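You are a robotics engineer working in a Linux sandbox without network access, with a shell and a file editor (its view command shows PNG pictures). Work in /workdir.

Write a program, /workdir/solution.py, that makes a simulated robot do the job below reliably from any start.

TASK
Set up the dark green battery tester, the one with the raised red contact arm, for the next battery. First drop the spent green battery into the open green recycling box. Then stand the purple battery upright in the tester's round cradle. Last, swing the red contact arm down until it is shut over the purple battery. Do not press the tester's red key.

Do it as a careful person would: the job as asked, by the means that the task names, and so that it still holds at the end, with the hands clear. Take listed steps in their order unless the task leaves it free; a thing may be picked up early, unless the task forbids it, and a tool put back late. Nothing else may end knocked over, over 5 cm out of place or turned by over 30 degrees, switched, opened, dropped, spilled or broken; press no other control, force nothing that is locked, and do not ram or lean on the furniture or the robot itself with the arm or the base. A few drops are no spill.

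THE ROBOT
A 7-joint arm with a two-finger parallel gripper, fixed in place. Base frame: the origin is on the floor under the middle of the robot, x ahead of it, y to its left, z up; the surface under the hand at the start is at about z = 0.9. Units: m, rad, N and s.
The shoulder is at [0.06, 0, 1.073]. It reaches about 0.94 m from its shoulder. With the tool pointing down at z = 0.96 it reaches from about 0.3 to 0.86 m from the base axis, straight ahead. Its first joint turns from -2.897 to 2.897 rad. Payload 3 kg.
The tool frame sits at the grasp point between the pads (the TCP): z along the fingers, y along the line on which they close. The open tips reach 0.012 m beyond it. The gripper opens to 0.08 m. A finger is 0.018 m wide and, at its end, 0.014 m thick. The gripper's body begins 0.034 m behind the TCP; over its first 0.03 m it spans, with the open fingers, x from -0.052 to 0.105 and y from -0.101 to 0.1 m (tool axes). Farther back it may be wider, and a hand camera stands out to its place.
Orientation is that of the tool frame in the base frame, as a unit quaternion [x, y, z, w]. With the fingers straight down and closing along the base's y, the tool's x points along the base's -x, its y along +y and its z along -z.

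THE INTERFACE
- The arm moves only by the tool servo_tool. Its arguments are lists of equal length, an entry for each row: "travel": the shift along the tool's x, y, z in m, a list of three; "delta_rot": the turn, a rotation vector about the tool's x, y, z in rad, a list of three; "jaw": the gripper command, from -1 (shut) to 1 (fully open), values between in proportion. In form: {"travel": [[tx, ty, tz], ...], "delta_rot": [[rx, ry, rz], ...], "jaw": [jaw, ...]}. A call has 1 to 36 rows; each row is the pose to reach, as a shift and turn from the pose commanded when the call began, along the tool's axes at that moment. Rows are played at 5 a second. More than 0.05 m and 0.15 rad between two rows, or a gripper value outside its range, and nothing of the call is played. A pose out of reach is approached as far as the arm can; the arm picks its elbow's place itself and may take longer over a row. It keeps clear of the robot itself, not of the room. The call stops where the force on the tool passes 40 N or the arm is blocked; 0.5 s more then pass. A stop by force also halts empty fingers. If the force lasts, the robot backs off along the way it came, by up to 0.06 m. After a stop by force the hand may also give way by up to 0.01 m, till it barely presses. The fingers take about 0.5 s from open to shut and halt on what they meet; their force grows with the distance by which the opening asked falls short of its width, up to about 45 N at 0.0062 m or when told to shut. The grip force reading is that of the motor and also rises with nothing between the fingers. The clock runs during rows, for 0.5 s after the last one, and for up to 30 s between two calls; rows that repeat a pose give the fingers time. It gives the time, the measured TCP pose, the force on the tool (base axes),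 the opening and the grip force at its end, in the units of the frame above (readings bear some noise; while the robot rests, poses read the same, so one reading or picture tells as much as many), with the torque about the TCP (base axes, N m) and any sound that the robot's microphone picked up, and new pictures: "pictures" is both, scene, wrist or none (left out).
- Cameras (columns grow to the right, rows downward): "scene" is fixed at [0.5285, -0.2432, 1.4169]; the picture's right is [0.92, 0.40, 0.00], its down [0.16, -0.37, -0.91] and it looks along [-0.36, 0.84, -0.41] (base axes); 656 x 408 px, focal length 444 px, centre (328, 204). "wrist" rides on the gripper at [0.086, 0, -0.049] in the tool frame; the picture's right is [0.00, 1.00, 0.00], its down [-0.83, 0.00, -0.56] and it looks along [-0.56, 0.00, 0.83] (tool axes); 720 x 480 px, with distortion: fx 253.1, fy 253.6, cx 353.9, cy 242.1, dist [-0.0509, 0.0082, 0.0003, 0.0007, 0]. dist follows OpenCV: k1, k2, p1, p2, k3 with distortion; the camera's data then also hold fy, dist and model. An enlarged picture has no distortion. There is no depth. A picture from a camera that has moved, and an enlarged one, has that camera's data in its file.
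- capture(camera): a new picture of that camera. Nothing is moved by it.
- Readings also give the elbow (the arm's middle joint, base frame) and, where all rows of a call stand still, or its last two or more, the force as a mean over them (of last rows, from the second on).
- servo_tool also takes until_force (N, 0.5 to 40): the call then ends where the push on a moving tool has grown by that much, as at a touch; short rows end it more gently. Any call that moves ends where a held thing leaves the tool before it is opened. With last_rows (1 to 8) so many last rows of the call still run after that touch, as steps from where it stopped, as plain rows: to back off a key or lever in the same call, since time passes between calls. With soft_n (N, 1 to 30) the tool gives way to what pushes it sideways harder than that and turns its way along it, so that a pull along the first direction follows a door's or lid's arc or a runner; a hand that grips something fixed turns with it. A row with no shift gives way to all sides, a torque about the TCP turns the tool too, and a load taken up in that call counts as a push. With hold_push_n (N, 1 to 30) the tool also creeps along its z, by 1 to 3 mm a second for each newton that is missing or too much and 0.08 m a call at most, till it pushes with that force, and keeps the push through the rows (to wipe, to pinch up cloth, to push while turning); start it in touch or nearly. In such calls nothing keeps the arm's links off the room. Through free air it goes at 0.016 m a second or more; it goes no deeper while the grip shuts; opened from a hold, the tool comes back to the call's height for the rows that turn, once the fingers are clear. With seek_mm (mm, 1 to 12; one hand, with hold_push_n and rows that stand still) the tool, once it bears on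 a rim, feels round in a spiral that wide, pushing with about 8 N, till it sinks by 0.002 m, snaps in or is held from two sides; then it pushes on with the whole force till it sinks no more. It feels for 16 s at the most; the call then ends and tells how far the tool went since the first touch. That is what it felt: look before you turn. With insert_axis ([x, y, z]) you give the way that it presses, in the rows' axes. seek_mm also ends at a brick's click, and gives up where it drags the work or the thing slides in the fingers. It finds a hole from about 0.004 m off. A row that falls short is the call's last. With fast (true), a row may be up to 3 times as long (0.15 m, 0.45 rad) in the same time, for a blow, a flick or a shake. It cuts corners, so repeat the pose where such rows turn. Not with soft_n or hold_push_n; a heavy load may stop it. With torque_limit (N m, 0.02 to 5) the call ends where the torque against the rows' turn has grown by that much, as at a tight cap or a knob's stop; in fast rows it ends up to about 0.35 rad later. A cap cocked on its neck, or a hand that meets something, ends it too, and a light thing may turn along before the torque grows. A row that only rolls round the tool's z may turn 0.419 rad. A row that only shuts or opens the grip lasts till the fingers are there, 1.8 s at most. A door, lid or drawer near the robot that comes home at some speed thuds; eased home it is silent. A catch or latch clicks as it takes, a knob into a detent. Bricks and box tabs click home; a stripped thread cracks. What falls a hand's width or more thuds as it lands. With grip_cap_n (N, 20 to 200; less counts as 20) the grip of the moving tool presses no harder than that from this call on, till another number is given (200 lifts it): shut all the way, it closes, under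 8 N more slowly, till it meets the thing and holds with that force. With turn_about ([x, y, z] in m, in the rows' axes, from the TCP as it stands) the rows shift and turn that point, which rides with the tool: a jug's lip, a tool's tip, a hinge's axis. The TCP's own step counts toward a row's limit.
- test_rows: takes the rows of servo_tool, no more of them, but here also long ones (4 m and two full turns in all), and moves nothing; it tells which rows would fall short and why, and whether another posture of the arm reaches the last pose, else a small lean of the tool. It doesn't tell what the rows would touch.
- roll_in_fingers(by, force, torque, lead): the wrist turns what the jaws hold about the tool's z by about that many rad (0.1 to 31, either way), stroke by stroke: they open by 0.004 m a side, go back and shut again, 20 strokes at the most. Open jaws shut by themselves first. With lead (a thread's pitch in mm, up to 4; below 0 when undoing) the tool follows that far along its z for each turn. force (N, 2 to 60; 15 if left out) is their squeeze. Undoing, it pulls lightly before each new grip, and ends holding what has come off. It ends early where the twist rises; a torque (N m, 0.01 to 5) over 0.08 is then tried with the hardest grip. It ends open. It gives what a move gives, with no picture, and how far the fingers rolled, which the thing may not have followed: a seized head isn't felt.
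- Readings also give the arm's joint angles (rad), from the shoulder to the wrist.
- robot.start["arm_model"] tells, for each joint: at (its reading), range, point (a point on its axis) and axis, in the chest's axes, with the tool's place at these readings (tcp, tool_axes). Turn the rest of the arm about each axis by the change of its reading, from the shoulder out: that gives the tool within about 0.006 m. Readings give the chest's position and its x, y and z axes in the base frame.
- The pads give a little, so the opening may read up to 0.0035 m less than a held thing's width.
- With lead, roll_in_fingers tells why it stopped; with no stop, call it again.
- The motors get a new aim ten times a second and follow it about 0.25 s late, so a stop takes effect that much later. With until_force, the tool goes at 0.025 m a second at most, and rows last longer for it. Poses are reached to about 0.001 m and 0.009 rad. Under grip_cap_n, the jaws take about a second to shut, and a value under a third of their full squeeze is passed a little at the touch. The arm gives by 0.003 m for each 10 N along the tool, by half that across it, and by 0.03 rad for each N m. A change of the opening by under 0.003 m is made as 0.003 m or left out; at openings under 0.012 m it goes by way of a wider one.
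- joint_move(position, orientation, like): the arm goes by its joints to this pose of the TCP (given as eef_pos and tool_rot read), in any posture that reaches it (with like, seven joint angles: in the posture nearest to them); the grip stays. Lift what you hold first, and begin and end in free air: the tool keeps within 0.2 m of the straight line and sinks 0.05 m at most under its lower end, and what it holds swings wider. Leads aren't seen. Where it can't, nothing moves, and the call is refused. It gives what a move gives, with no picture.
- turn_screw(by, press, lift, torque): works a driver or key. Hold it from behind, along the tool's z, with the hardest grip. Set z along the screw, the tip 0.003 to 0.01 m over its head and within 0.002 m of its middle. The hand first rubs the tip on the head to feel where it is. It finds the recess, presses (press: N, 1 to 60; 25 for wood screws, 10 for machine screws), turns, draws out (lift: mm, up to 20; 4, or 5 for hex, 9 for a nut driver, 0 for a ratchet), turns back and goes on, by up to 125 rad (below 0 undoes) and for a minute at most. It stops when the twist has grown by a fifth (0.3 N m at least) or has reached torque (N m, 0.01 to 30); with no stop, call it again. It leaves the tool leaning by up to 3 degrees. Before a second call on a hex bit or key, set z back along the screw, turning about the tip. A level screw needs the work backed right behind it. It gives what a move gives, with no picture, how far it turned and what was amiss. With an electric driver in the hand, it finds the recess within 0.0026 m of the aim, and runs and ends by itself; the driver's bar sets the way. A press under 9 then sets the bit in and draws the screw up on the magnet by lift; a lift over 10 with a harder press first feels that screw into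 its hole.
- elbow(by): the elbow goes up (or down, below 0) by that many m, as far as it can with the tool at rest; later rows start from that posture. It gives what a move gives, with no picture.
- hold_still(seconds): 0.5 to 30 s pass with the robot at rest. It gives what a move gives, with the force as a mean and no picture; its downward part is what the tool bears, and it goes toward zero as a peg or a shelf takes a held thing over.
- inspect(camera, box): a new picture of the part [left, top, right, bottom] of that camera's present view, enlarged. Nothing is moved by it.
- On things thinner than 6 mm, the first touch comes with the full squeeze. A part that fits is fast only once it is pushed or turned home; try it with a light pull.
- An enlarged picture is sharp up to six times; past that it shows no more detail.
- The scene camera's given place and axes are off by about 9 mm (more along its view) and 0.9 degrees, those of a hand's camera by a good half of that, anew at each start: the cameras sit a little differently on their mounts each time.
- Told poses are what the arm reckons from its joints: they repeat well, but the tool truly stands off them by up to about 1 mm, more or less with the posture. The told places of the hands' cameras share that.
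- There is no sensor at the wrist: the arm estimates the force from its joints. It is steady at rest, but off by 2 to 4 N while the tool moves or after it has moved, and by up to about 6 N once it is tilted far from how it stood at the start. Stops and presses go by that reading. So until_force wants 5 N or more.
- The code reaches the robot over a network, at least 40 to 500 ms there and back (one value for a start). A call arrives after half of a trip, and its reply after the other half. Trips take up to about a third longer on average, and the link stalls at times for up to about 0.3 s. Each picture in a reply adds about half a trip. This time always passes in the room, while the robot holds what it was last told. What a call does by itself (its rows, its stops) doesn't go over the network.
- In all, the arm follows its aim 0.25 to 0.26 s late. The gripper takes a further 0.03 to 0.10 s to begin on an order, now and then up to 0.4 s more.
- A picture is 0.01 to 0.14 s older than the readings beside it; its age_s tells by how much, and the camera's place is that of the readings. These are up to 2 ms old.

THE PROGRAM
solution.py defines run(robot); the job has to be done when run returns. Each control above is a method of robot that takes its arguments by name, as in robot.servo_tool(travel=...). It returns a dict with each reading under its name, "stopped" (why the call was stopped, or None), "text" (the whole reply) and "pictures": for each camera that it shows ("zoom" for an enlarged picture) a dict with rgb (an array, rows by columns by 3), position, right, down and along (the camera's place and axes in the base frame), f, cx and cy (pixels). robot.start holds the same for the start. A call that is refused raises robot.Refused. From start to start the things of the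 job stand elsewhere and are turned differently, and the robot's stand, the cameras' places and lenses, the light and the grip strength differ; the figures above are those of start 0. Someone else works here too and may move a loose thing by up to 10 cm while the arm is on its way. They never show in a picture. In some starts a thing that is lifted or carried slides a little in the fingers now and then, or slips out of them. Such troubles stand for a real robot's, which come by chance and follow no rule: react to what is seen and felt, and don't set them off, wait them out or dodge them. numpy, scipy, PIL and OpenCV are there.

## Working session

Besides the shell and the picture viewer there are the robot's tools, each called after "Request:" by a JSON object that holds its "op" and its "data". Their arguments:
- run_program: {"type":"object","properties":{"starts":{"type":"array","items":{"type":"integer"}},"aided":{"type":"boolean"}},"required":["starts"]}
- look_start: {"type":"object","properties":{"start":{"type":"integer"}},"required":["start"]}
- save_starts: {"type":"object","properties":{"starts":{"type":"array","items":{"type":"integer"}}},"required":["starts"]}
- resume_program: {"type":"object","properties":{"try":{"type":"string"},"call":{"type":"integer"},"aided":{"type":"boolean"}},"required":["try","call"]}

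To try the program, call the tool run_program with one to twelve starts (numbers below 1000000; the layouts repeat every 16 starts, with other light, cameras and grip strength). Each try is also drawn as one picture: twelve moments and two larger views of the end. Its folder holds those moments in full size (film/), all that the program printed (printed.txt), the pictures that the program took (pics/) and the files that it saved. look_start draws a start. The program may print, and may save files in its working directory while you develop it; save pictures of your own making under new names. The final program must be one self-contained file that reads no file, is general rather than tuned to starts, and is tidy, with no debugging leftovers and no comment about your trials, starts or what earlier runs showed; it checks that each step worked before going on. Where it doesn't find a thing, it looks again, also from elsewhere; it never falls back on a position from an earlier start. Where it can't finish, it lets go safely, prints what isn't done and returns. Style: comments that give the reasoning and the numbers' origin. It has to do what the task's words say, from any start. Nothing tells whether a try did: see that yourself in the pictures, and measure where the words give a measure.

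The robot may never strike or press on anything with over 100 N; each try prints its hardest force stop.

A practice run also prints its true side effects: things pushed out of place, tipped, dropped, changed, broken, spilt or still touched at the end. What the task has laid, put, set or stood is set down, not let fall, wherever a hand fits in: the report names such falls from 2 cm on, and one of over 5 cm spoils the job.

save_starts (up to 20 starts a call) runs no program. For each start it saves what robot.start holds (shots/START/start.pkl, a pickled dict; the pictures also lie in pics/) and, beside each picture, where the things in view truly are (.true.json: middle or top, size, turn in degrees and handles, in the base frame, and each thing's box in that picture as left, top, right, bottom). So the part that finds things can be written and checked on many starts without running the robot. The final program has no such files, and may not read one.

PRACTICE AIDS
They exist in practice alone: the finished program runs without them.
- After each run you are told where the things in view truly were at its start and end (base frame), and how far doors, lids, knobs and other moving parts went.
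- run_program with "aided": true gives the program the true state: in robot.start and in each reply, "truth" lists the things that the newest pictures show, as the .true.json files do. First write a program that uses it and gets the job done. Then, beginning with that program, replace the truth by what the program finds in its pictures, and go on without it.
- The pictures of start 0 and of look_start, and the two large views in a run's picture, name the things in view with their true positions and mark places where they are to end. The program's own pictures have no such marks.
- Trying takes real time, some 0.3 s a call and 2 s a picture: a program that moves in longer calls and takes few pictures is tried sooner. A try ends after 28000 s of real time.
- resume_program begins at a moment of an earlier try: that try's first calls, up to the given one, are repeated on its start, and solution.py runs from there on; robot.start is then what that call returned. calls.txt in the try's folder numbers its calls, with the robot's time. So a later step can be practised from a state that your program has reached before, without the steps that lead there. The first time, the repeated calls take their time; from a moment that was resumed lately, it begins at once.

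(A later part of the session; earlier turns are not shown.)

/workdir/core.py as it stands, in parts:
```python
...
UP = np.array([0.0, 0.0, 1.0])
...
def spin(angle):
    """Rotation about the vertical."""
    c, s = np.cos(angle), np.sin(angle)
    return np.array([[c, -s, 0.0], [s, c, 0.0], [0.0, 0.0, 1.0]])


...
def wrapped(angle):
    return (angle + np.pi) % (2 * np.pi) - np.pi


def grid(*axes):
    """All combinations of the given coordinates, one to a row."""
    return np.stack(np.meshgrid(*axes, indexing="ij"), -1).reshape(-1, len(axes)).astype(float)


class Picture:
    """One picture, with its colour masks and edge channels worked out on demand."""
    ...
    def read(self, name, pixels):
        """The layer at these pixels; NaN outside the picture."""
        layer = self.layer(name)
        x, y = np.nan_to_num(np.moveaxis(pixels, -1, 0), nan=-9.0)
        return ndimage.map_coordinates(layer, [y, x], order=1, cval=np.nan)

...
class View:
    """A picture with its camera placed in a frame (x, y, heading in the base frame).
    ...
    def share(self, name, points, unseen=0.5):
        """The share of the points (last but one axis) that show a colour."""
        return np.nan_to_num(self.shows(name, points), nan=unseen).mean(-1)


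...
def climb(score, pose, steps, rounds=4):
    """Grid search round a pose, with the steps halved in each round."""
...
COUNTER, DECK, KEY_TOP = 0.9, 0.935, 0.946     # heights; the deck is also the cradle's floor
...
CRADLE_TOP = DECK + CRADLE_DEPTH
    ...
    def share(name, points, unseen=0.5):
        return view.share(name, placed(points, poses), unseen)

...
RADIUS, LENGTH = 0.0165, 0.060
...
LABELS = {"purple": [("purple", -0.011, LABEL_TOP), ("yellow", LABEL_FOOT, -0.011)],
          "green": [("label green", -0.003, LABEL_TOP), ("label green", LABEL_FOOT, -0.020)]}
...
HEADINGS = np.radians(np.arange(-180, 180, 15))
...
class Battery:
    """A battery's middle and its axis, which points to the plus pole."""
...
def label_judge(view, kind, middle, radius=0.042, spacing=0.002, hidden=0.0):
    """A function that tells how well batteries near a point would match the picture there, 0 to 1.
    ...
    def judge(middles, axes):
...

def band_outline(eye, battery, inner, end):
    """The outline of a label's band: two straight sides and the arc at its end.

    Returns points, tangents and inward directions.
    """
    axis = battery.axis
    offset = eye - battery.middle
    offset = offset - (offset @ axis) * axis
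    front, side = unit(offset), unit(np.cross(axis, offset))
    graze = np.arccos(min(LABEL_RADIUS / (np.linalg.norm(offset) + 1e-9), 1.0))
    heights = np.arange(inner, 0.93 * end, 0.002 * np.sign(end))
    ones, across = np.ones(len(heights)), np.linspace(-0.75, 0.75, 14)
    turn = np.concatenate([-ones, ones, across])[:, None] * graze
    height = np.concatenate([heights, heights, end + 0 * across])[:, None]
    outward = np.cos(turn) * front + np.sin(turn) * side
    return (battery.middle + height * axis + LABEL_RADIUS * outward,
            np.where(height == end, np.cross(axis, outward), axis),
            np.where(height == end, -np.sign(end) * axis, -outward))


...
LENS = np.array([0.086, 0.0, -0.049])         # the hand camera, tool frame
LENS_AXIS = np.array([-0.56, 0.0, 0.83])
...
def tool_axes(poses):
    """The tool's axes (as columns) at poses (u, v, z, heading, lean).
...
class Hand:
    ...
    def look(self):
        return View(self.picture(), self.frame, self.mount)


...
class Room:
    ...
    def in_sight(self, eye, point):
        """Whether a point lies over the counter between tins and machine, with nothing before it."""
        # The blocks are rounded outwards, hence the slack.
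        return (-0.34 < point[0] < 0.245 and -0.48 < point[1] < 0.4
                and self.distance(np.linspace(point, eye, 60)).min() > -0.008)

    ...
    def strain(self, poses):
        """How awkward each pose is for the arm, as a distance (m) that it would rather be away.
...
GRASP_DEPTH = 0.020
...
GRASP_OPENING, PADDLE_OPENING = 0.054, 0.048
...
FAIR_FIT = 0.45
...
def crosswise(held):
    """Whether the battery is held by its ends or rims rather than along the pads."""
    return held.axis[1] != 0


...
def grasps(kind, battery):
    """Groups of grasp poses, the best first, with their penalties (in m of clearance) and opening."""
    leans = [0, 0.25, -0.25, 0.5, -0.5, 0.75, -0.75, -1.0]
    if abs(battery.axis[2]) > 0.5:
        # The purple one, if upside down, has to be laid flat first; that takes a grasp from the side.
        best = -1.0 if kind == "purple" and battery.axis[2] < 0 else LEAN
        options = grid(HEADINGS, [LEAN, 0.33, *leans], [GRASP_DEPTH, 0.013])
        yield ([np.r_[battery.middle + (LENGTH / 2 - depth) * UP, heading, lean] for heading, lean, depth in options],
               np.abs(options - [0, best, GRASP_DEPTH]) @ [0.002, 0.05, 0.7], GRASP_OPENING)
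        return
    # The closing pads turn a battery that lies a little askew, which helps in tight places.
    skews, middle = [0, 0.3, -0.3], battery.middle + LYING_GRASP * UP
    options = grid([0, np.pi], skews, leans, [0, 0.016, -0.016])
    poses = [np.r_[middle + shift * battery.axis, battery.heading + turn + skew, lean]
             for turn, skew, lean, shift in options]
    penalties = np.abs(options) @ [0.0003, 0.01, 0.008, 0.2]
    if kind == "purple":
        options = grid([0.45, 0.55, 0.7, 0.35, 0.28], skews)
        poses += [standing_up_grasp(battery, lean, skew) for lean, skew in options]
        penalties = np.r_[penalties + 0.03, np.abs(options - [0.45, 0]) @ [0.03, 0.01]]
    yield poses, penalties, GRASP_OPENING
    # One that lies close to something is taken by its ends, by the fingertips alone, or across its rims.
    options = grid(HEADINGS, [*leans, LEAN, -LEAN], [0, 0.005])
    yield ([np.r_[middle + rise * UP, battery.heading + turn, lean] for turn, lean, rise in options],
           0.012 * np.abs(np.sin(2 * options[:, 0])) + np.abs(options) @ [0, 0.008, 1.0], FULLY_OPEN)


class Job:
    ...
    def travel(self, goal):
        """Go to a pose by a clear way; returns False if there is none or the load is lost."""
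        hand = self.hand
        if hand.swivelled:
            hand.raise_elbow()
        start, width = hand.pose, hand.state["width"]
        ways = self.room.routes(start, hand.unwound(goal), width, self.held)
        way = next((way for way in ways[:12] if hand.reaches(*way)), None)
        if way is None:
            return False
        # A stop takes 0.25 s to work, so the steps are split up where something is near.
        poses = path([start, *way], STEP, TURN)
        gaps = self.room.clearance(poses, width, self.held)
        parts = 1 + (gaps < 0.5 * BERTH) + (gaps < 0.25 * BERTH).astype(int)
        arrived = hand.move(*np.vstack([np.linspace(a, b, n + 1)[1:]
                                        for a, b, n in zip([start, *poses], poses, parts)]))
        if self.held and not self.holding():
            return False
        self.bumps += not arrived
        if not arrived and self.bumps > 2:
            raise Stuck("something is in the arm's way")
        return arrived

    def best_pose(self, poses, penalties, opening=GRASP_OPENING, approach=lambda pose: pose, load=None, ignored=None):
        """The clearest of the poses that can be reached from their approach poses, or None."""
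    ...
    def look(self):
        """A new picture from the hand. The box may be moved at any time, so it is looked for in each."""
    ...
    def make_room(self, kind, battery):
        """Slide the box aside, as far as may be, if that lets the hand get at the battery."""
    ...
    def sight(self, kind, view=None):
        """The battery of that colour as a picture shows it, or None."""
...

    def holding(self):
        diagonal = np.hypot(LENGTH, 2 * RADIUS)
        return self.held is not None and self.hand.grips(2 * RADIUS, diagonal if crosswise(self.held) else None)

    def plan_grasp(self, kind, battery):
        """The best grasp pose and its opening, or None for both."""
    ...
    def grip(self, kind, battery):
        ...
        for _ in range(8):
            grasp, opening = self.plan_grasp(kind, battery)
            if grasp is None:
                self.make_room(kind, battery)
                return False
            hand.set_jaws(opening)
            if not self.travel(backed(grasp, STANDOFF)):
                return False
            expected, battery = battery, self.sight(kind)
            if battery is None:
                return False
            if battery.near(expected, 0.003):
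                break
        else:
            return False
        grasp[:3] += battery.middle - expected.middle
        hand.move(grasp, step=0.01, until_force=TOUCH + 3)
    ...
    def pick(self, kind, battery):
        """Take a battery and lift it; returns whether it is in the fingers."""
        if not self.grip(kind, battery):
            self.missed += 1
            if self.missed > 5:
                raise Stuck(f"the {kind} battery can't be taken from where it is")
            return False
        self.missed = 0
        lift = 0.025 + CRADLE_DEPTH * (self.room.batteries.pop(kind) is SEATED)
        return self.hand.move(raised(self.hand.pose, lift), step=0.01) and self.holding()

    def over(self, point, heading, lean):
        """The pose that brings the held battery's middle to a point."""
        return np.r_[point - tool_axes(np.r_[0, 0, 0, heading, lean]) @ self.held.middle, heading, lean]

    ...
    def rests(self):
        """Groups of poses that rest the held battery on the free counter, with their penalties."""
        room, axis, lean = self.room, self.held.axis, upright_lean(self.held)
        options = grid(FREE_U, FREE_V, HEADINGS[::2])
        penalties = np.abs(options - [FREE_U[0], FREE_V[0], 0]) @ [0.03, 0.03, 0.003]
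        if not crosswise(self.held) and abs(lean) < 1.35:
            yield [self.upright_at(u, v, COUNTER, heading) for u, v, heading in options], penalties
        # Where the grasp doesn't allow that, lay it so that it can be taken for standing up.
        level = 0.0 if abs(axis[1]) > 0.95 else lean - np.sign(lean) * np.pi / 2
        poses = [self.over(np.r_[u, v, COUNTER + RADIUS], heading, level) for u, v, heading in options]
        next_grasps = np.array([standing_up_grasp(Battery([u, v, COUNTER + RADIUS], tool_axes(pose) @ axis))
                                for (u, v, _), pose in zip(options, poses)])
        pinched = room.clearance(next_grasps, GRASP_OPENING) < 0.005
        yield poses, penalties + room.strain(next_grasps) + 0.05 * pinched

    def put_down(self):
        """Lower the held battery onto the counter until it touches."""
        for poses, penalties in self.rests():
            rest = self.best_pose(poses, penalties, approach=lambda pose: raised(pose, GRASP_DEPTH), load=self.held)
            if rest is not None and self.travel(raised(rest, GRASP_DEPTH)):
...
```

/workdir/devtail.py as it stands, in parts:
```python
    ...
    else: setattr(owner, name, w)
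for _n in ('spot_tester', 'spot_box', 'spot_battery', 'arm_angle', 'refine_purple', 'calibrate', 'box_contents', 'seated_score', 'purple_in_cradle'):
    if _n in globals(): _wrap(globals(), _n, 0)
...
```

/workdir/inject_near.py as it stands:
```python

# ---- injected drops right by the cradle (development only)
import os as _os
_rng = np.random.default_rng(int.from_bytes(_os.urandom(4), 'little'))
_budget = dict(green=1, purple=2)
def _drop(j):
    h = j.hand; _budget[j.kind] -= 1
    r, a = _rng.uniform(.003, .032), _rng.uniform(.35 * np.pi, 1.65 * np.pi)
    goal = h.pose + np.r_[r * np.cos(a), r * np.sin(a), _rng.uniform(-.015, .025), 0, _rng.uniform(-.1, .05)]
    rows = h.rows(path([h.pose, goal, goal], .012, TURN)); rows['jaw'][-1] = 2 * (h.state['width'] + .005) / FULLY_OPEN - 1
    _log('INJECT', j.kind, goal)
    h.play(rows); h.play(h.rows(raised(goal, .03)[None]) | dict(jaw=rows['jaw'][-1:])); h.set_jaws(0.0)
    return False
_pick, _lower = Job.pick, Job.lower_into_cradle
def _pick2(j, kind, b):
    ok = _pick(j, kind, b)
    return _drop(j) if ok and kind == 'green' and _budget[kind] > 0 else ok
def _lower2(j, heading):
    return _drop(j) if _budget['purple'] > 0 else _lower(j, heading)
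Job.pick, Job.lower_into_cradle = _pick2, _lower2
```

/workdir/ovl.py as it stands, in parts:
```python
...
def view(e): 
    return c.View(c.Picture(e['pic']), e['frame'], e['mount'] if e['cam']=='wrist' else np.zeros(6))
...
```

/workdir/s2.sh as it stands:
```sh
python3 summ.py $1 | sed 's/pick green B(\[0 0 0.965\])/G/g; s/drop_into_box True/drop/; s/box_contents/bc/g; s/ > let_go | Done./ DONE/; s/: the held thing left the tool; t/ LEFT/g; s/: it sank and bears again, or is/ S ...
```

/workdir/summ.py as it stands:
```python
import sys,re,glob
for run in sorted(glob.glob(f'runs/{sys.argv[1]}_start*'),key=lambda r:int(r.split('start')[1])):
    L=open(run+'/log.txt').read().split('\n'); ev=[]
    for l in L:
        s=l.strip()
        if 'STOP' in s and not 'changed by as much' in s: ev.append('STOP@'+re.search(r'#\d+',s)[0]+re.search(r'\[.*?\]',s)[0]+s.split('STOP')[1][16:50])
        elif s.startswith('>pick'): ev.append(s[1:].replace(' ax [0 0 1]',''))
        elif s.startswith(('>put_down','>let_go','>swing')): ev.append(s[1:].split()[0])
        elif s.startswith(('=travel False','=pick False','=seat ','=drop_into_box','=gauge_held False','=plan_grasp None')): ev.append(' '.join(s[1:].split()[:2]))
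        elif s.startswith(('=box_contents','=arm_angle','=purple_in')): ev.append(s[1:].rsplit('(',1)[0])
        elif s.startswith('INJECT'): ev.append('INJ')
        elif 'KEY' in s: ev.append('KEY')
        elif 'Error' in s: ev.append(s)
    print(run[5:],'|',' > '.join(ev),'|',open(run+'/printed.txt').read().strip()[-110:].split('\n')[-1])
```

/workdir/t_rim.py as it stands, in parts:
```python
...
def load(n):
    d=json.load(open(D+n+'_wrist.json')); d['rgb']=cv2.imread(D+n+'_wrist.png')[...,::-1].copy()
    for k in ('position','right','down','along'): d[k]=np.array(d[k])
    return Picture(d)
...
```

View /workdir/v/a.png

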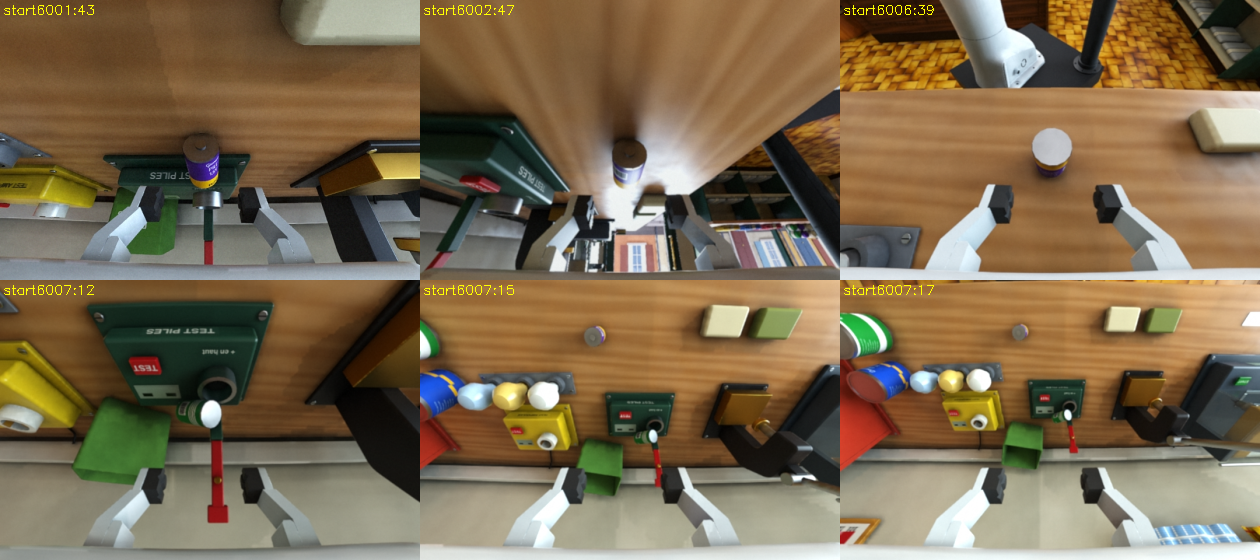

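```bash
cd /workdir && cp -r src src_v064 && python3 - <<'EOF'
p='src/30_things.py'; s=open(p).read()
new='''def fit_freely(views, kind, guess):
    """The battery near a point that fits several views best, however it leans, and its score."""
    # The search begins where all the views show the label's colour.
    span, around = np.arange(-0.07, 0.071, 0.007), grid(*[[-0.007, 0, 0.007]] * 3)
    points = grid(guess[0] + span, guess[1] + span, np.arange(COUNTER + RADIUS, CRADLE_TOP + LENGTH, 0.007))
    shares = [view.share(LABELS[kind][0][0], points[:, None] + around, 0.0) for view in views]
    seed = points[np.argmax(np.prod(np.add(shares, 0.1), 0))]
    judges = [label_judge(view, kind, seed, 0.055, 0.003) for view in views]

    def posed(poses):
        heading, pitch = poses[:, 3:].T
        return poses[:, :3], np.c_[np.cos(heading) * np.cos(pitch), np.sin(heading) * np.cos(pitch), np.sin(pitch)]

    def score(poses):
        return np.mean([judge(*posed(poses)) for judge in judges], 0)

    poses = grid(*(seed[:, None] + np.linspace(-0.018, 0.018, 5)), HEADINGS[::2], np.radians(np.arange(-75, 76, 30)))
    pose, fit = climb(score, poses[np.argmax(score(poses))], [0.004, 0.004, 0.004, 0.2, 0.2])
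    return Battery(*(x[0] for x in posed(pose[None]))), fit


def band_outline('''
s=s.replace('def band_outline(',new,1)
open(p,'w').write(s)

p='src/60_job.py'; s=open(p).read()
def rep(a,b):
    global s
    assert s.count(a)==1,a
    s=s.replace(a,b)
rep('''    def holding(self):''','''    def measure(self, kind, battery):
        """The battery as three views from round it show it, or None."""
        options = grid(HEADINGS, [0, 0.25, -0.25], [0.17, 0.21, 0.26])
        axes = tool_axes(np.c_[np.zeros((len(options), 3)), options[:, :2]])
        sights = axes @ LENS_AXIS
        eyes = battery.middle - options[:, 2:] * sights
        poses = np.c_[eyes - axes @ LENS, options[:, :2]]
        # The best views are near, unhindered, and 50 degrees or more from each other.
        penalties = 0.1 * (options[:, 2] + [not self.room.in_sight(eye, battery.middle) for eye in eyes])
        views = []
        for _ in range(5):
            pose = self.best_pose(poses, penalties) if len(views) < 3 else None
            if pose is None:
                break
            penalties += 0.12 * np.maximum(sights @ tool_axes(pose) @ LENS_AXIS - np.cos(np.radians(50)), 0)
            if self.travel(pose):
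                views.append(self.look())
        battery, score = fit_freely(views, kind, battery.middle) if len(views) > 1 else (None, 0.0)
        if score < FAIR_FIT - 0.1:
            return None
        self.room.batteries[kind] = battery
        return battery

    def holding(self):''')
rep('''        hand = self.hand
        # It may roll or be moved meanwhile, so go on only when a close look finds it where it was.
        for _ in range(8):
            grasp, opening = self.plan_grasp(kind, battery)
            if grasp is None:
                self.make_room(kind, battery)
                return False
''','''        hand = self.hand
        # Single views mislead where it leans on something or shows its end. So after two misses
        # it is measured from several sides, and that stands in for the close look.
        measured = self.missed >= 2 and self.measure(kind, battery)
        battery = measured or battery
        # It may roll or be moved meanwhile, so go on only when a close look finds it where it was.
        for _ in range(8):
            grasp, opening = self.plan_grasp(kind, battery)
            if grasp is None:
                if self.missed >= 2:
                    self.make_room(kind, battery)
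                return False
''')
rep("expected, battery = battery, self.sight(kind)","expected, battery = battery, measured or self.sight(kind)")
rep("if self.missed > 5:","if self.missed > 7:")
rep('''        yield ([np.r_[battery.middle + (LENGTH / 2 - depth) * UP, heading, lean] for heading, lean, depth in options],
               np.abs(options - [0, best, GRASP_DEPTH]) @ [0.002, 0.05, 0.7], GRASP_OPENING)
''','''        # If it leans, the pads should close across that lean.
        up = battery.axis * np.sign(battery.axis[2])
        askew = np.abs(up[1] * np.cos(options[:, 0]) - up[0] * np.sin(options[:, 0]))
        yield ([np.r_[battery.middle + (LENGTH / 2 - depth) * up, heading, lean] for heading, lean, depth in options],
               np.abs(options - [0, best, GRASP_DEPTH]) @ [0.002, 0.05, 0.7] + 0.1 * askew, GRASP_OPENING)
''')
rep('''        yield poses, penalties + room.strain(next_grasps) + 0.05 * pinched
''','''        yield poses, penalties + room.strain(next_grasps) + 0.05 * pinched
        # Taken from above by its foot, it can only be stood on its head, where there is room to take it anew.
        if not crosswise(self.held):
            yield [self.over(np.r_[u, v, COUNTER + LENGTH / 2], heading, wrapped(lean + np.pi))
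                   for u, v, heading in options], penalties
''')
open(p,'w').write(s)
EOF
sed -i "s/for _n in ('spot_tester',/for _n in ('fit_freely', 'spot_tester',/" devtail.py; ./build.sh dev; awk 'length>120{print FNR}' core.py
cat > t_free.py <<'EOF'
import pickle,time
from core import *
for run,idx,kind,g in (('064_start6007',(12,15,17),'green',[.072,-.035]),('064_start6001',(37,38,43),'purple',[-.068,-.005]),('064_start6002',(45,47,49),'purple',[-.17,-.08]),('064_start6006',(38,39,41),'purple',[-.2,-.08])):
    L=pickle.load(open(f'runs/{run}/log.pkl','rb')); V=[View(Picture(L[k]['pic']),L[k]['frame'],L[k]['mount']) for k in idx]
    t=time.process_time(); b,s=fit_freely(V,kind,g); e=L[idx[-1]]; fr=e['frame']
    print(run,np.round(b.middle,4),np.round(np.degrees(np.arccos(b.axis[2]))),np.round(b.heading,2),'%.2f %.1fs'%(s,time.process_time()-t),[(np.round(spin(-fr[2])@(np.array(t['centre'])-[*fr[:2],0]),4).tolist(),t.get('tilt')) for t in e['truth'] if t['name']=='battery'])
EOF
OMP_NUM_THREADS=1 python3 t_free.py; for s in 6001 6002 6004 6005 6006 6007; do echo $s $(grep -n "INJECT" -A12 runs/064_start$s/log.txt | grep -o "#[0-9]* PIC" | tr '\n' ' '); done
```

```text
064_start6007 [ 0.067  -0.0385  0.9475] 15.0 -2.64 0.52 1.3s [([0.0306, -0.0255, 0.964], 119), ([-0.2122, -0.1402, 0.93], 0)]
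064_start6001 [-0.0968 -0.0041  0.9204] 100.0 -3.12 0.92 1.0s [([0.1661, -0.1557, 0.921], 90), ([-0.0968, -0.0037, 0.921], 99)]
064_start6002 [-0.1741 -0.0719  0.9082] 89.0 -1.54 0.29 1.1s [([0.1322, -0.1109, 0.938], 34), ([-0.1725, -0.0792, 0.917], 90)]
064_start6006 [-0.2037 -0.0767  0.92  ] 176.0 2.0 0.68 0.9s [([0.1494, -0.0935, 0.921], 90), ([-0.2014, -0.0781, 0.93], 180)]
6001 #35 PIC #96 PIC #169 PIC
6002 #47 PIC #189 PIC
6004 #35 PIC #118 PIC
6005 #35 PIC #105 PIC #173 PIC
6006 #35 PIC #88 PIC
6007 #35 PIC
```

Request:
{"op": "resume_program", "data": {"try": "064_start6007", "call": 34, "aided": true}}

```text
start 6007: the program ran to its end; ended at 217 s after 116 calls; force stops 0; side effects: none; picture: runs/065_start6007/film.png
truly, at the start (base frame, m): battery middle [0.267, 0.536, 0.965], turned -135.0 degrees; battery recycling box middle [0.486, 0.517, 0.965], turned 105.0 degrees; battery middle [0.217, 0.286, 0.93], turned 131.0 degrees; battery cradle top [0.267, 0.536, 0.935], turned -45.0 degrees; battery tester contact arm middle [0.307, 0.576, 1.052], turned to 105.0 degrees (shut 0.0, open 105.0); soap press lever middle [0.042, 0.65, 1.217], turned to -0.0 degrees (shut 0.0, open 55.0); battery test key middle [0.304, 0.46, 0.942], slid to -0.0 (shut 0.0, open 0.003); light bulb middle [0.38, 0.281, 0.956], turned -135.0 degrees; soap press ram middle [0.069, 0.677, 1.051], slid to 0.0 (shut 0.0, open 0.037); light bulb middle [0.437, 0.225, 0.956], turned -135.0 degrees
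truly, at the end (base frame, m): battery recycling box middle [0.486, 0.517, 0.965], turned 105.0 degrees; battery middle [0.267, 0.536, 0.965], turned -139.0 degrees; battery cradle top [0.267, 0.536, 0.935], turned -45.0 degrees; battery tester contact arm middle [0.262, 0.531, 1.005], turned to 1.4 degrees (shut 0.0, open 105.0); battery test key middle [0.304, 0.46, 0.942], slid to -0.0 (shut 0.0, open 0.003); light bulb middle [0.38, 0.281, 0.956], turned -135.0 degrees; soap press lever middle [0.042, 0.65, 1.217], turned to -0.0 degrees (shut 0.0, open 55.0); light bulb middle [0.437, 0.225, 0.956], turned -135.0 degrees; soap press ram middle [0.069, 0.677, 1.051], slid to 0.0 (shut 0.0, open 0.037); soap bar middle [0.011, 0.453, 0.913], turned -45.0 degrees; soap press punch middle [0.069, 0.677, 1.001], slid to -0.0 (shut 0.0, open 0.01); light bulb middle [0.494, 0.168, 0.956], turned -135.0 degrees; bulb test key middle [0.55, 0.274, 0.957], slid to -0.0 (shut 0.0, open 0.003); soap bar middle [-0.067, 0.531, 0.913], turned -45.0 degrees
truly, parts that move: battery tester contact arm turns from 0 (shut) to 105 (open) degrees: 105 at the start, 1.3 to 105 on the way, 1.4 at the end; soap press lever turns from 0 (shut) to 55 (open) degrees: -0 at the start, -0 to -0 on the way, -0 at the end; battery test key slides from 0 (shut) to 3 (open) mm: -0 at the start, -0 to -0 on the way, -0 at the end; soap press ram slides from 0 (shut) to 37 (open) mm: 0 at the start, 0 to 0 on the way, 0 at the end; soap press punch slides from 0 (shut) to 10 (open) mm: -0 at the start, -0 to -0 on the way, -0 at the end; bulb test key slides from 0 (shut) to 3 (open) mm: -0 at the start, -0 to -0 on the way, -0 at the end
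Done.
```

Request:
{"op": "resume_program", "data": {"try": "064_start6001", "call": 168, "aided": true}}

```text
start 6001: the program ran to its end; ended at 404 s after 124 calls; force stops 0; side effects: none; picture: runs/066_start6001/film.png
truly, at the start (base frame, m): battery middle [0.267, 0.536, 0.965], turned -135.0 degrees; battery recycling box middle [0.486, 0.536, 0.965], turned -45.0 degrees; battery middle [0.228, 0.312, 0.93], turned -177.0 degrees; battery cradle top [0.267, 0.536, 0.935], turned -45.0 degrees; battery tester contact arm middle [0.307, 0.576, 1.052], turned to 105.0 degrees (shut 0.0, open 105.0); soap press lever middle [0.042, 0.65, 1.217], turned to -0.0 degrees (shut 0.0, open 55.0); battery test key middle [0.304, 0.46, 0.942], slid to -0.0 (shut 0.0, open 0.003); soap press ram middle [0.069, 0.677, 1.051], slid to 0.0 (shut 0.0, open 0.037); light bulb middle [0.38, 0.281, 0.956], turned -135.0 degrees; duster middle [0.207, 0.867, 1.309], its own corners [[0.125, 0.938, 1.238], [0.271, 0.789, 1.242], [0.284, 0.801, 1.24], [0.139, 0.95, 1.242]], 13% lying open
truly, at the end (base frame, m): battery recycling box middle [0.486, 0.536, 0.965], turned -45.0 degrees; battery middle [0.268, 0.536, 0.965], turned -32.0 degrees; battery cradle top [0.267, 0.536, 0.935], turned -45.0 degrees; battery tester contact arm middle [0.262, 0.531, 1.006], turned to 2.8 degrees (shut 0.0, open 105.0); battery test key middle [0.304, 0.46, 0.942], slid to -0.0 (shut 0.0, open 0.003); light bulb middle [0.38, 0.281, 0.956], turned -135.0 degrees; soap press lever middle [0.042, 0.65, 1.217], turned to -0.0 degrees (shut 0.0, open 55.0); soap bar middle [0.045, 0.419, 0.913], turned -45.0 degrees; light bulb middle [0.437,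 0.225, 0.956], turned -135.0 degrees; soap press ram middle [0.069, 0.677, 1.051], slid to 0.0 (shut 0.0, open 0.037); soap press punch middle [0.069, 0.677, 1.001], slid to -0.0 (shut 0.0, open 0.01); soap bar middle [-0.033, 0.497, 0.913], turned -45.0 degrees; light bulb middle [0.494, 0.168, 0.956], turned -135.0 degrees; bulb test key middle [0.55, 0.274, 0.957], slid to -0.0 (shut 0.0, open 0.003)
truly, parts that move: battery tester contact arm turns from 0 (shut) to 105 (open) degrees: 105 at the start, 1.8 to 105 on the way, 2.8 at the end; soap press lever turns from 0 (shut) to 55 (open) degrees: -0 at the start, -0 to -0 on the way, -0 at the end; battery test key slides from 0 (shut) to 3 (open) mm: -0 at the start, -0 to -0 on the way, -0 at the end; soap press ram slides from 0 (shut) to 37 (open) mm: 0 at the start, 0 to 0 on the way, 0 at the end; soap press punch slides from 0 (shut) to 10 (open) mm: -0 at the start, -0 to -0 on the way, -0 at the end; bulb test key slides from 0 (shut) to 3 (open) mm: -0 at the start, -0 to -0 on the way, -0 at the end
Done.
```

Request:
{"op": "resume_program", "data": {"try": "064_start6004", "call": 117, "aided": true}}

```text
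start 6004: the program ran to its end; ended at 451 s after 188 calls; force stops 0; side effects: none; picture: runs/067_start6004/film.png
truly, at the start (base frame, m): battery middle [0.267, 0.536, 0.965], turned -135.0 degrees; battery recycling box middle [0.492, 0.53, 0.965], turned -45.0 degrees; battery middle [0.303, 0.129, 0.93], turned -66.0 degrees; battery cradle top [0.267, 0.536, 0.935], turned -45.0 degrees; battery tester contact arm middle [0.307, 0.576, 1.052], turned to 105.0 degrees (shut 0.0, open 105.0); light bulb middle [0.38, 0.281, 0.956], turned -135.0 degrees; light bulb middle [0.437, 0.225, 0.956], turned -135.0 degrees; light bulb middle [0.494, 0.168, 0.956], turned -135.0 degrees; bulb test key middle [0.55, 0.274, 0.957], slid to -0.0 (shut 0.0, open 0.003); battery test key middle [0.304, 0.46, 0.942], slid to -0.0 (shut 0.0, open 0.003); paint tin middle [0.593, 0.069, 0.956], turned -45.0 degrees; paint tin middle [0.508, -0.016, 0.956], turned -45.0 degrees
truly, at the end (base frame, m): battery recycling box middle [0.492, 0.53, 0.965], turned -45.0 degrees; battery middle [0.268, 0.535, 0.965], turned 17.0 degrees; battery cradle top [0.267, 0.536, 0.935], turned -45.0 degrees; battery tester contact arm middle [0.262, 0.531, 1.005], turned to 1.4 degrees (shut 0.0, open 105.0); battery test key middle [0.304, 0.46, 0.942], slid to -0.0 (shut 0.0, open 0.003); light bulb middle [0.38, 0.281, 0.956], turned -135.0 degrees; soap press lever middle [0.042, 0.65, 1.217], turned to -0.0 degrees (shut 0.0, open 55.0); soap bar middle [0.05, 0.414, 0.913], turned -45.0 degrees; light bulb middle [0.437, 0.225, 0.956], turned -135.0 degrees; soap press ram middle [0.069, 0.677, 1.051], slid to 0.0 (shut 0.0, open 0.037); soap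 press punch middle [0.069, 0.677, 1.001], slid to -0.0 (shut 0.0, open 0.01); soap bar middle [-0.028, 0.491, 0.913], turned -45.0 degrees; light bulb middle [0.494, 0.168, 0.956], turned -135.0 degrees; bulb test key middle [0.55, 0.274, 0.957], slid to -0.0 (shut 0.0, open 0.003)
truly, parts that move: battery tester contact arm turns from 0 (shut) to 105 (open) degrees: 105 at the start, 1.4 to 105 on the way, 1.4 at the end; bulb test key slides from 0 (shut) to 3 (open) mm: -0 at the start, -0 to -0 on the way, -0 at the end; battery test key slides from 0 (shut) to 3 (open) mm: -0 at the start, -0 to -0 on the way, -0 at the end; soap press lever turns from 0 (shut) to 55 (open) degrees: -0 at the start, -0 to -0 on the way, -0 at the end; soap press ram slides from 0 (shut) to 37 (open) mm: 0 at the start, 0 to 0 on the way, 0 at the end; soap press punch slides from 0 (shut) to 10 (open) mm: -0 at the start, -0 to -0 on the way, -0 at the end
Done.
```

Request:
{"op": "resume_program", "data": {"try": "064_start6006", "call": 158, "aided": true}}

```text
start 6006: the program ran to its end; ended at 564 s after 169 calls; force stops 0; side effects: none; picture: runs/068_start6006/film.png
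truly, at the start (base frame, m): battery middle [0.267, 0.536, 0.965], turned -135.0 degrees; battery recycling box middle [0.44, 0.57, 0.965], turned -129.0 degrees; battery middle [0.311, 0.303, 0.93], turned -145.0 degrees; battery cradle top [0.267, 0.536, 0.935], turned -45.0 degrees; battery tester contact arm middle [0.307, 0.576, 1.052], turned to 105.0 degrees (shut 0.0, open 105.0); soap cube middle [0.467, 0.475, 1.533], turned -48.0 degrees; wax pot middle [0.363, 0.594, 1.545], turned -49.0 degrees; soap cube middle [0.607, 0.339, 1.533], turned -48.0 degrees; wax pot middle [0.281, 0.673, 1.545], turned -46.0 degrees; light bulb middle [0.38, 0.281, 0.956], turned -135.0 degrees; soap cube middle [0.676, 0.268, 1.533], turned -44.0 degrees; battery test key middle [0.304, 0.46, 0.942], slid to -0.0 (shut 0.0, open 0.003); light bulb middle [0.437, 0.225, 0.956], turned -135.0 degrees; soap press lever middle [0.042, 0.65, 1.217], turned to -0.0 degrees (shut 0.0, open 55.0)
truly, at the end (base frame, m): battery recycling box middle [0.44, 0.57, 0.965], turned -130.0 degrees; battery middle [0.268, 0.535, 0.965], turned 30.0 degrees; battery cradle top [0.267, 0.536, 0.935], turned -45.0 degrees; battery tester contact arm middle [0.262, 0.531, 1.006], turned to 2.7 degrees (shut 0.0, open 105.0); battery test key middle [0.304, 0.46, 0.942], slid to -0.0 (shut 0.0, open 0.003); light bulb middle [0.38, 0.281, 0.956], turned -135.0 degrees; soap press lever middle [0.042, 0.65, 1.217], turned to -0.0 degrees (shut 0.0, open 55.0); light bulb middle [0.437, 0.225, 0.956], turned -135.0 degrees; soap press ram middle [0.069, 0.677, 1.051], slid to 0.0 (shut 0.0, open 0.037); soap bar middle [-0.012, 0.476, 0.913], turned -45.0 degrees; soap press punch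 middle [0.069, 0.677, 1.001], slid to -0.0 (shut 0.0, open 0.01); soap cube middle [0.467, 0.475, 1.533], turned -48.0 degrees; wax pot middle [0.363, 0.594, 1.545], turned -49.0 degrees; light bulb middle [0.494, 0.168, 0.956], turned -135.0 degrees; bulb test key middle [0.55, 0.274, 0.957], slid to -0.0 (shut 0.0, open 0.003); wax pot middle [0.281, 0.673, 1.545], turned -46.0 degrees
truly, parts that move: battery tester contact arm turns from 0 (shut) to 105 (open) degrees: 105 at the start, 1.8 to 105 on the way, 2.7 at the end; battery test key slides from 0 (shut) to 3 (open) mm: -0 at the start, -0 to -0 on the way, -0 at the end; soap press lever turns from 0 (shut) to 55 (open) degrees: -0 at the start, -0 to -0 on the way, -0 at the end; soap press ram slides from 0 (shut) to 37 (open) mm: 0 at the start, 0 to 0 on the way, 0 at the end; soap press punch slides from 0 (shut) to 10 (open) mm: -0 at the start, -0 to -0 on the way, -0 at the end; bulb test key slides from 0 (shut) to 3 (open) mm: -0 at the start, -0 to -0 on the way, -0 at the end
Done.
```

```bash
cd /workdir && for r in 065 066 067 068; do ./s2.sh $r 700; grep -h "=fit_freely" runs/${r}_*/log.txt; done
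```

```text
065_start6007 | G([-0.0096 -0.0127 0.985]) > pick False > let_go > G([0.0152 -0.013 0.9715] ax [0.641 -0.768 0]) > pick False > let_go > G([0.1155 -0.0969 0.93]) > drop > bc 0.0006  > P([-0.2074 -0.1418 0.93]) > seat True  DONE
        =fit_freely (B([0.016 -0.0146 0.971] ax [0.624 -0.782 -0.007]), 0.6264) (1.3s)
066_start6001 | bc 0.0008  > P([-0.1003 -0.0037 0.9165] ax [-1 -0 0]) > pick False > let_go > P([-0.0653 -0.0079 0.9165] ax [-0.193 0.981 0]) > pick False > let_go > P([-0.0655 -0.0072 0.9165] ax [-0.205 0.979 0]) > seat False > let_go > put_down > P([-0.1995 -0.1198 0.93]) > seat True  DONE
        =fit_freely (B([-0.0973 -0.0038 0.9209] ax [-0.984 0.002 -0.178]), 0.9211) (1.2s)
067_start6004 | bc 0.0011  > P([0.0352 0.1063 0.93] ax [-0 -0 -1]) > seat False > let_go > put_down > P([-0.1706 -0.0817 0.93] ax [-0 -0 -1]) > pick False > let_go > P([-0.1696 -0.0795 0.93] ax [-0 -0 -1]) > seat False > let_go > put_down > P([-0.1674 -0.0789 0.9165] ax [-0.052 0.999 0]) > seat False > let_go > put_down > STOP@#116[-0.1841 -0.0701 0.9705 -0.766 -0.358]12: the held thing left the tool;  > travel False > P([-0.1847 -0.0639 0.9165] ax [-0.604 0.797 0]) > seat False > let_go > put_down > P([-0.1988 -0.1227 0.93]) > seat True  DONE
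068_start6006 | bc 0.0011  > P([-0.1953 -0.0758 0.93] ax [-0 -0 -1]) > pick False > let_go > P([-0.1994 -0.08 0.93] ax [-0 -0 -1]) > pick False > let_go > P([-0.1994 -0.0806 0.93] ax [-0 -0 -1]) > seat False > let_go > put_down > P([-0.1811 -0.0734 0.9165] ax [0.03 1 0]) > seat False > let_go > put_down > P([-0.2003 -0.0816 0.93]) > STOP@#148[0.0008 -0.0019 0.975 0.0004 0.3988]1 SEEK  > seat True  DONE
        =fit_freely (B([-0.1999 -0.0791 0.9306] ax [-0.03 0.021 -0.999]), 0.8391) (1.7s)
```

```bash
cd /workdir && ls runs | tail -5 && diff <(cat src_v064/*.py) <(cat src/*.py) | grep -c '^[<>]' && cp -r src src_v068 && sed -n '/    def grip(self/,/    def over(self/p' src/60_job.py && grep -n "PIC\|=fit_freely" runs/065_start6007/log.txt | sed 's/box\[[^;]*;//; s/; cr.*//' | sed -n 7,18p | cut -c1-150; ./build.sh dev; cat inject_near.py >> solution.py
```

```text
064_start6007
065_start6007
066_start6001
067_start6004
068_start6006
66
    def grip(self, kind, battery):
        """Shut the fingers on a battery; returns whether they hold it."""
        hand = self.hand
        # Single views mislead where it leans on something or shows its end. So after two misses
        # it is measured from several sides, and that stands in for the close look.
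        measured = self.missed >= 2 and self.measure(kind, battery)
        battery = measured or battery
        # It may roll or be moved meanwhile, so go on only when a close look finds it where it was.
        for _ in range(8):
            grasp, opening = self.plan_grasp(kind, battery)
            if grasp is None:
                if self.missed >= 2:
                    self.make_room(kind, battery)
                return False
            hand.set_jaws(opening)
            if not self.travel(backed(grasp, STANDOFF)):
                return False
            expected, battery = battery, measured or self.sight(kind)
            if battery is None:
                return False
            if battery.near(expected, 0.003):
                break
        else:
            return False
        grasp[:3] += battery.middle - expected.middle
        hand.move(grasp, step=0.01, until_force=TOUCH + 3)
        # A touch within the last 6 mm still leaves the fingertips past the battery's axis.
        if np.linalg.norm(hand.pose[:3] - grasp[:3]) > 0.006:
            hand.move(backed(grasp, STANDOFF), step=0.015)
            return False
        hand.set_jaws(0.0, grip_cap_n=200)
        # The pads centre the battery between them. If they read its diameter, it lies along them.
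        pose = hand.pose
        axes = tool_axes(pose)
        axis = battery.axis @ axes * [1, opening == FULLY_OPEN and not hand.grips(2 * RADIUS), 1]
        self.kind, self.held = kind, Battery((battery.middle - pose[:3]) @ axes * [1, 0, 1], axis)
        return self.holding()

    def pick(self, kind, battery):
        """Take a battery and lift it; returns whether it is in the fingers."""
        if not self.grip(kind, battery):
            self.missed += 1
            if self.missed > 7:
                raise Stuck(f"the {kind} battery can't be taken from where it is")
            return False
        self.missed = 0
        lift = 0.025 + CRADLE_DEPTH * (self.room.batteries.pop(kind) is SEATED)
        return self.hand.move(raised(self.hand.pose, lift), step=0.01) and self.holding()

    def over(self, point, heading, lean):
50:      #20 PIC 6 wrist ery[0.0037 -0.0114 0.976] t33;  ery[-0.2122 -0.1405 0.93] t0
64:        #25 PIC 7 wrist ery[0.0037 -0.0114 0.976] t33;  ery[-0.2122 -0.1405 0.93] t0
79:      #31 PIC 8 wrist ery[0.0157 -0.0121 0.971] t90;  ery[-0.2122 -0.1405 0.93] t0
94:        #36 PIC 9 wrist ery[0.0157 -0.0121 0.971] t90;  ery[-0.2122 -0.1405 0.93] t0
102:      #37 PIC 10 wrist ery[0.0157 -0.0121 0.971] t90;  ery[-0.2122 -0.1405 0.93] t0
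109:      #40 PIC 11 wrist ery[0.0157 -0.0121 0.971] t90;  ery[-0.2122 -0.1405 0.93] t0
121:        #44 PIC 12 wrist ery[0.0157 -0.0121 0.971] t90;  ery[-0.2122 -0.1405 0.93] t0
127:        #49 PIC 13 wrist ery[0.0157 -0.0121 0.971] t90;  ery[-0.2122 -0.1405 0.93] t0
132:        #53 PIC 14 wrist ery[0.0157 -0.0121 0.971] t90;  ery[-0.2122 -0.1405 0.93] t0
134:        =fit_freely (B([0.016 -0.0146 0.971] ax [0.624 -0.782 -0.007]), 0.6264) (1.3s)
152:      #64 PIC 15 wrist ery[0.1512 -0.165 1.094] t104;  ery[-0.2122 -0.1405 0.93] t0
163:    #71 PIC 16 wrist ery[0.1441 -0.1636 0.921] t90;  ery[-0.2122 -0.1405 0.93] t0
```

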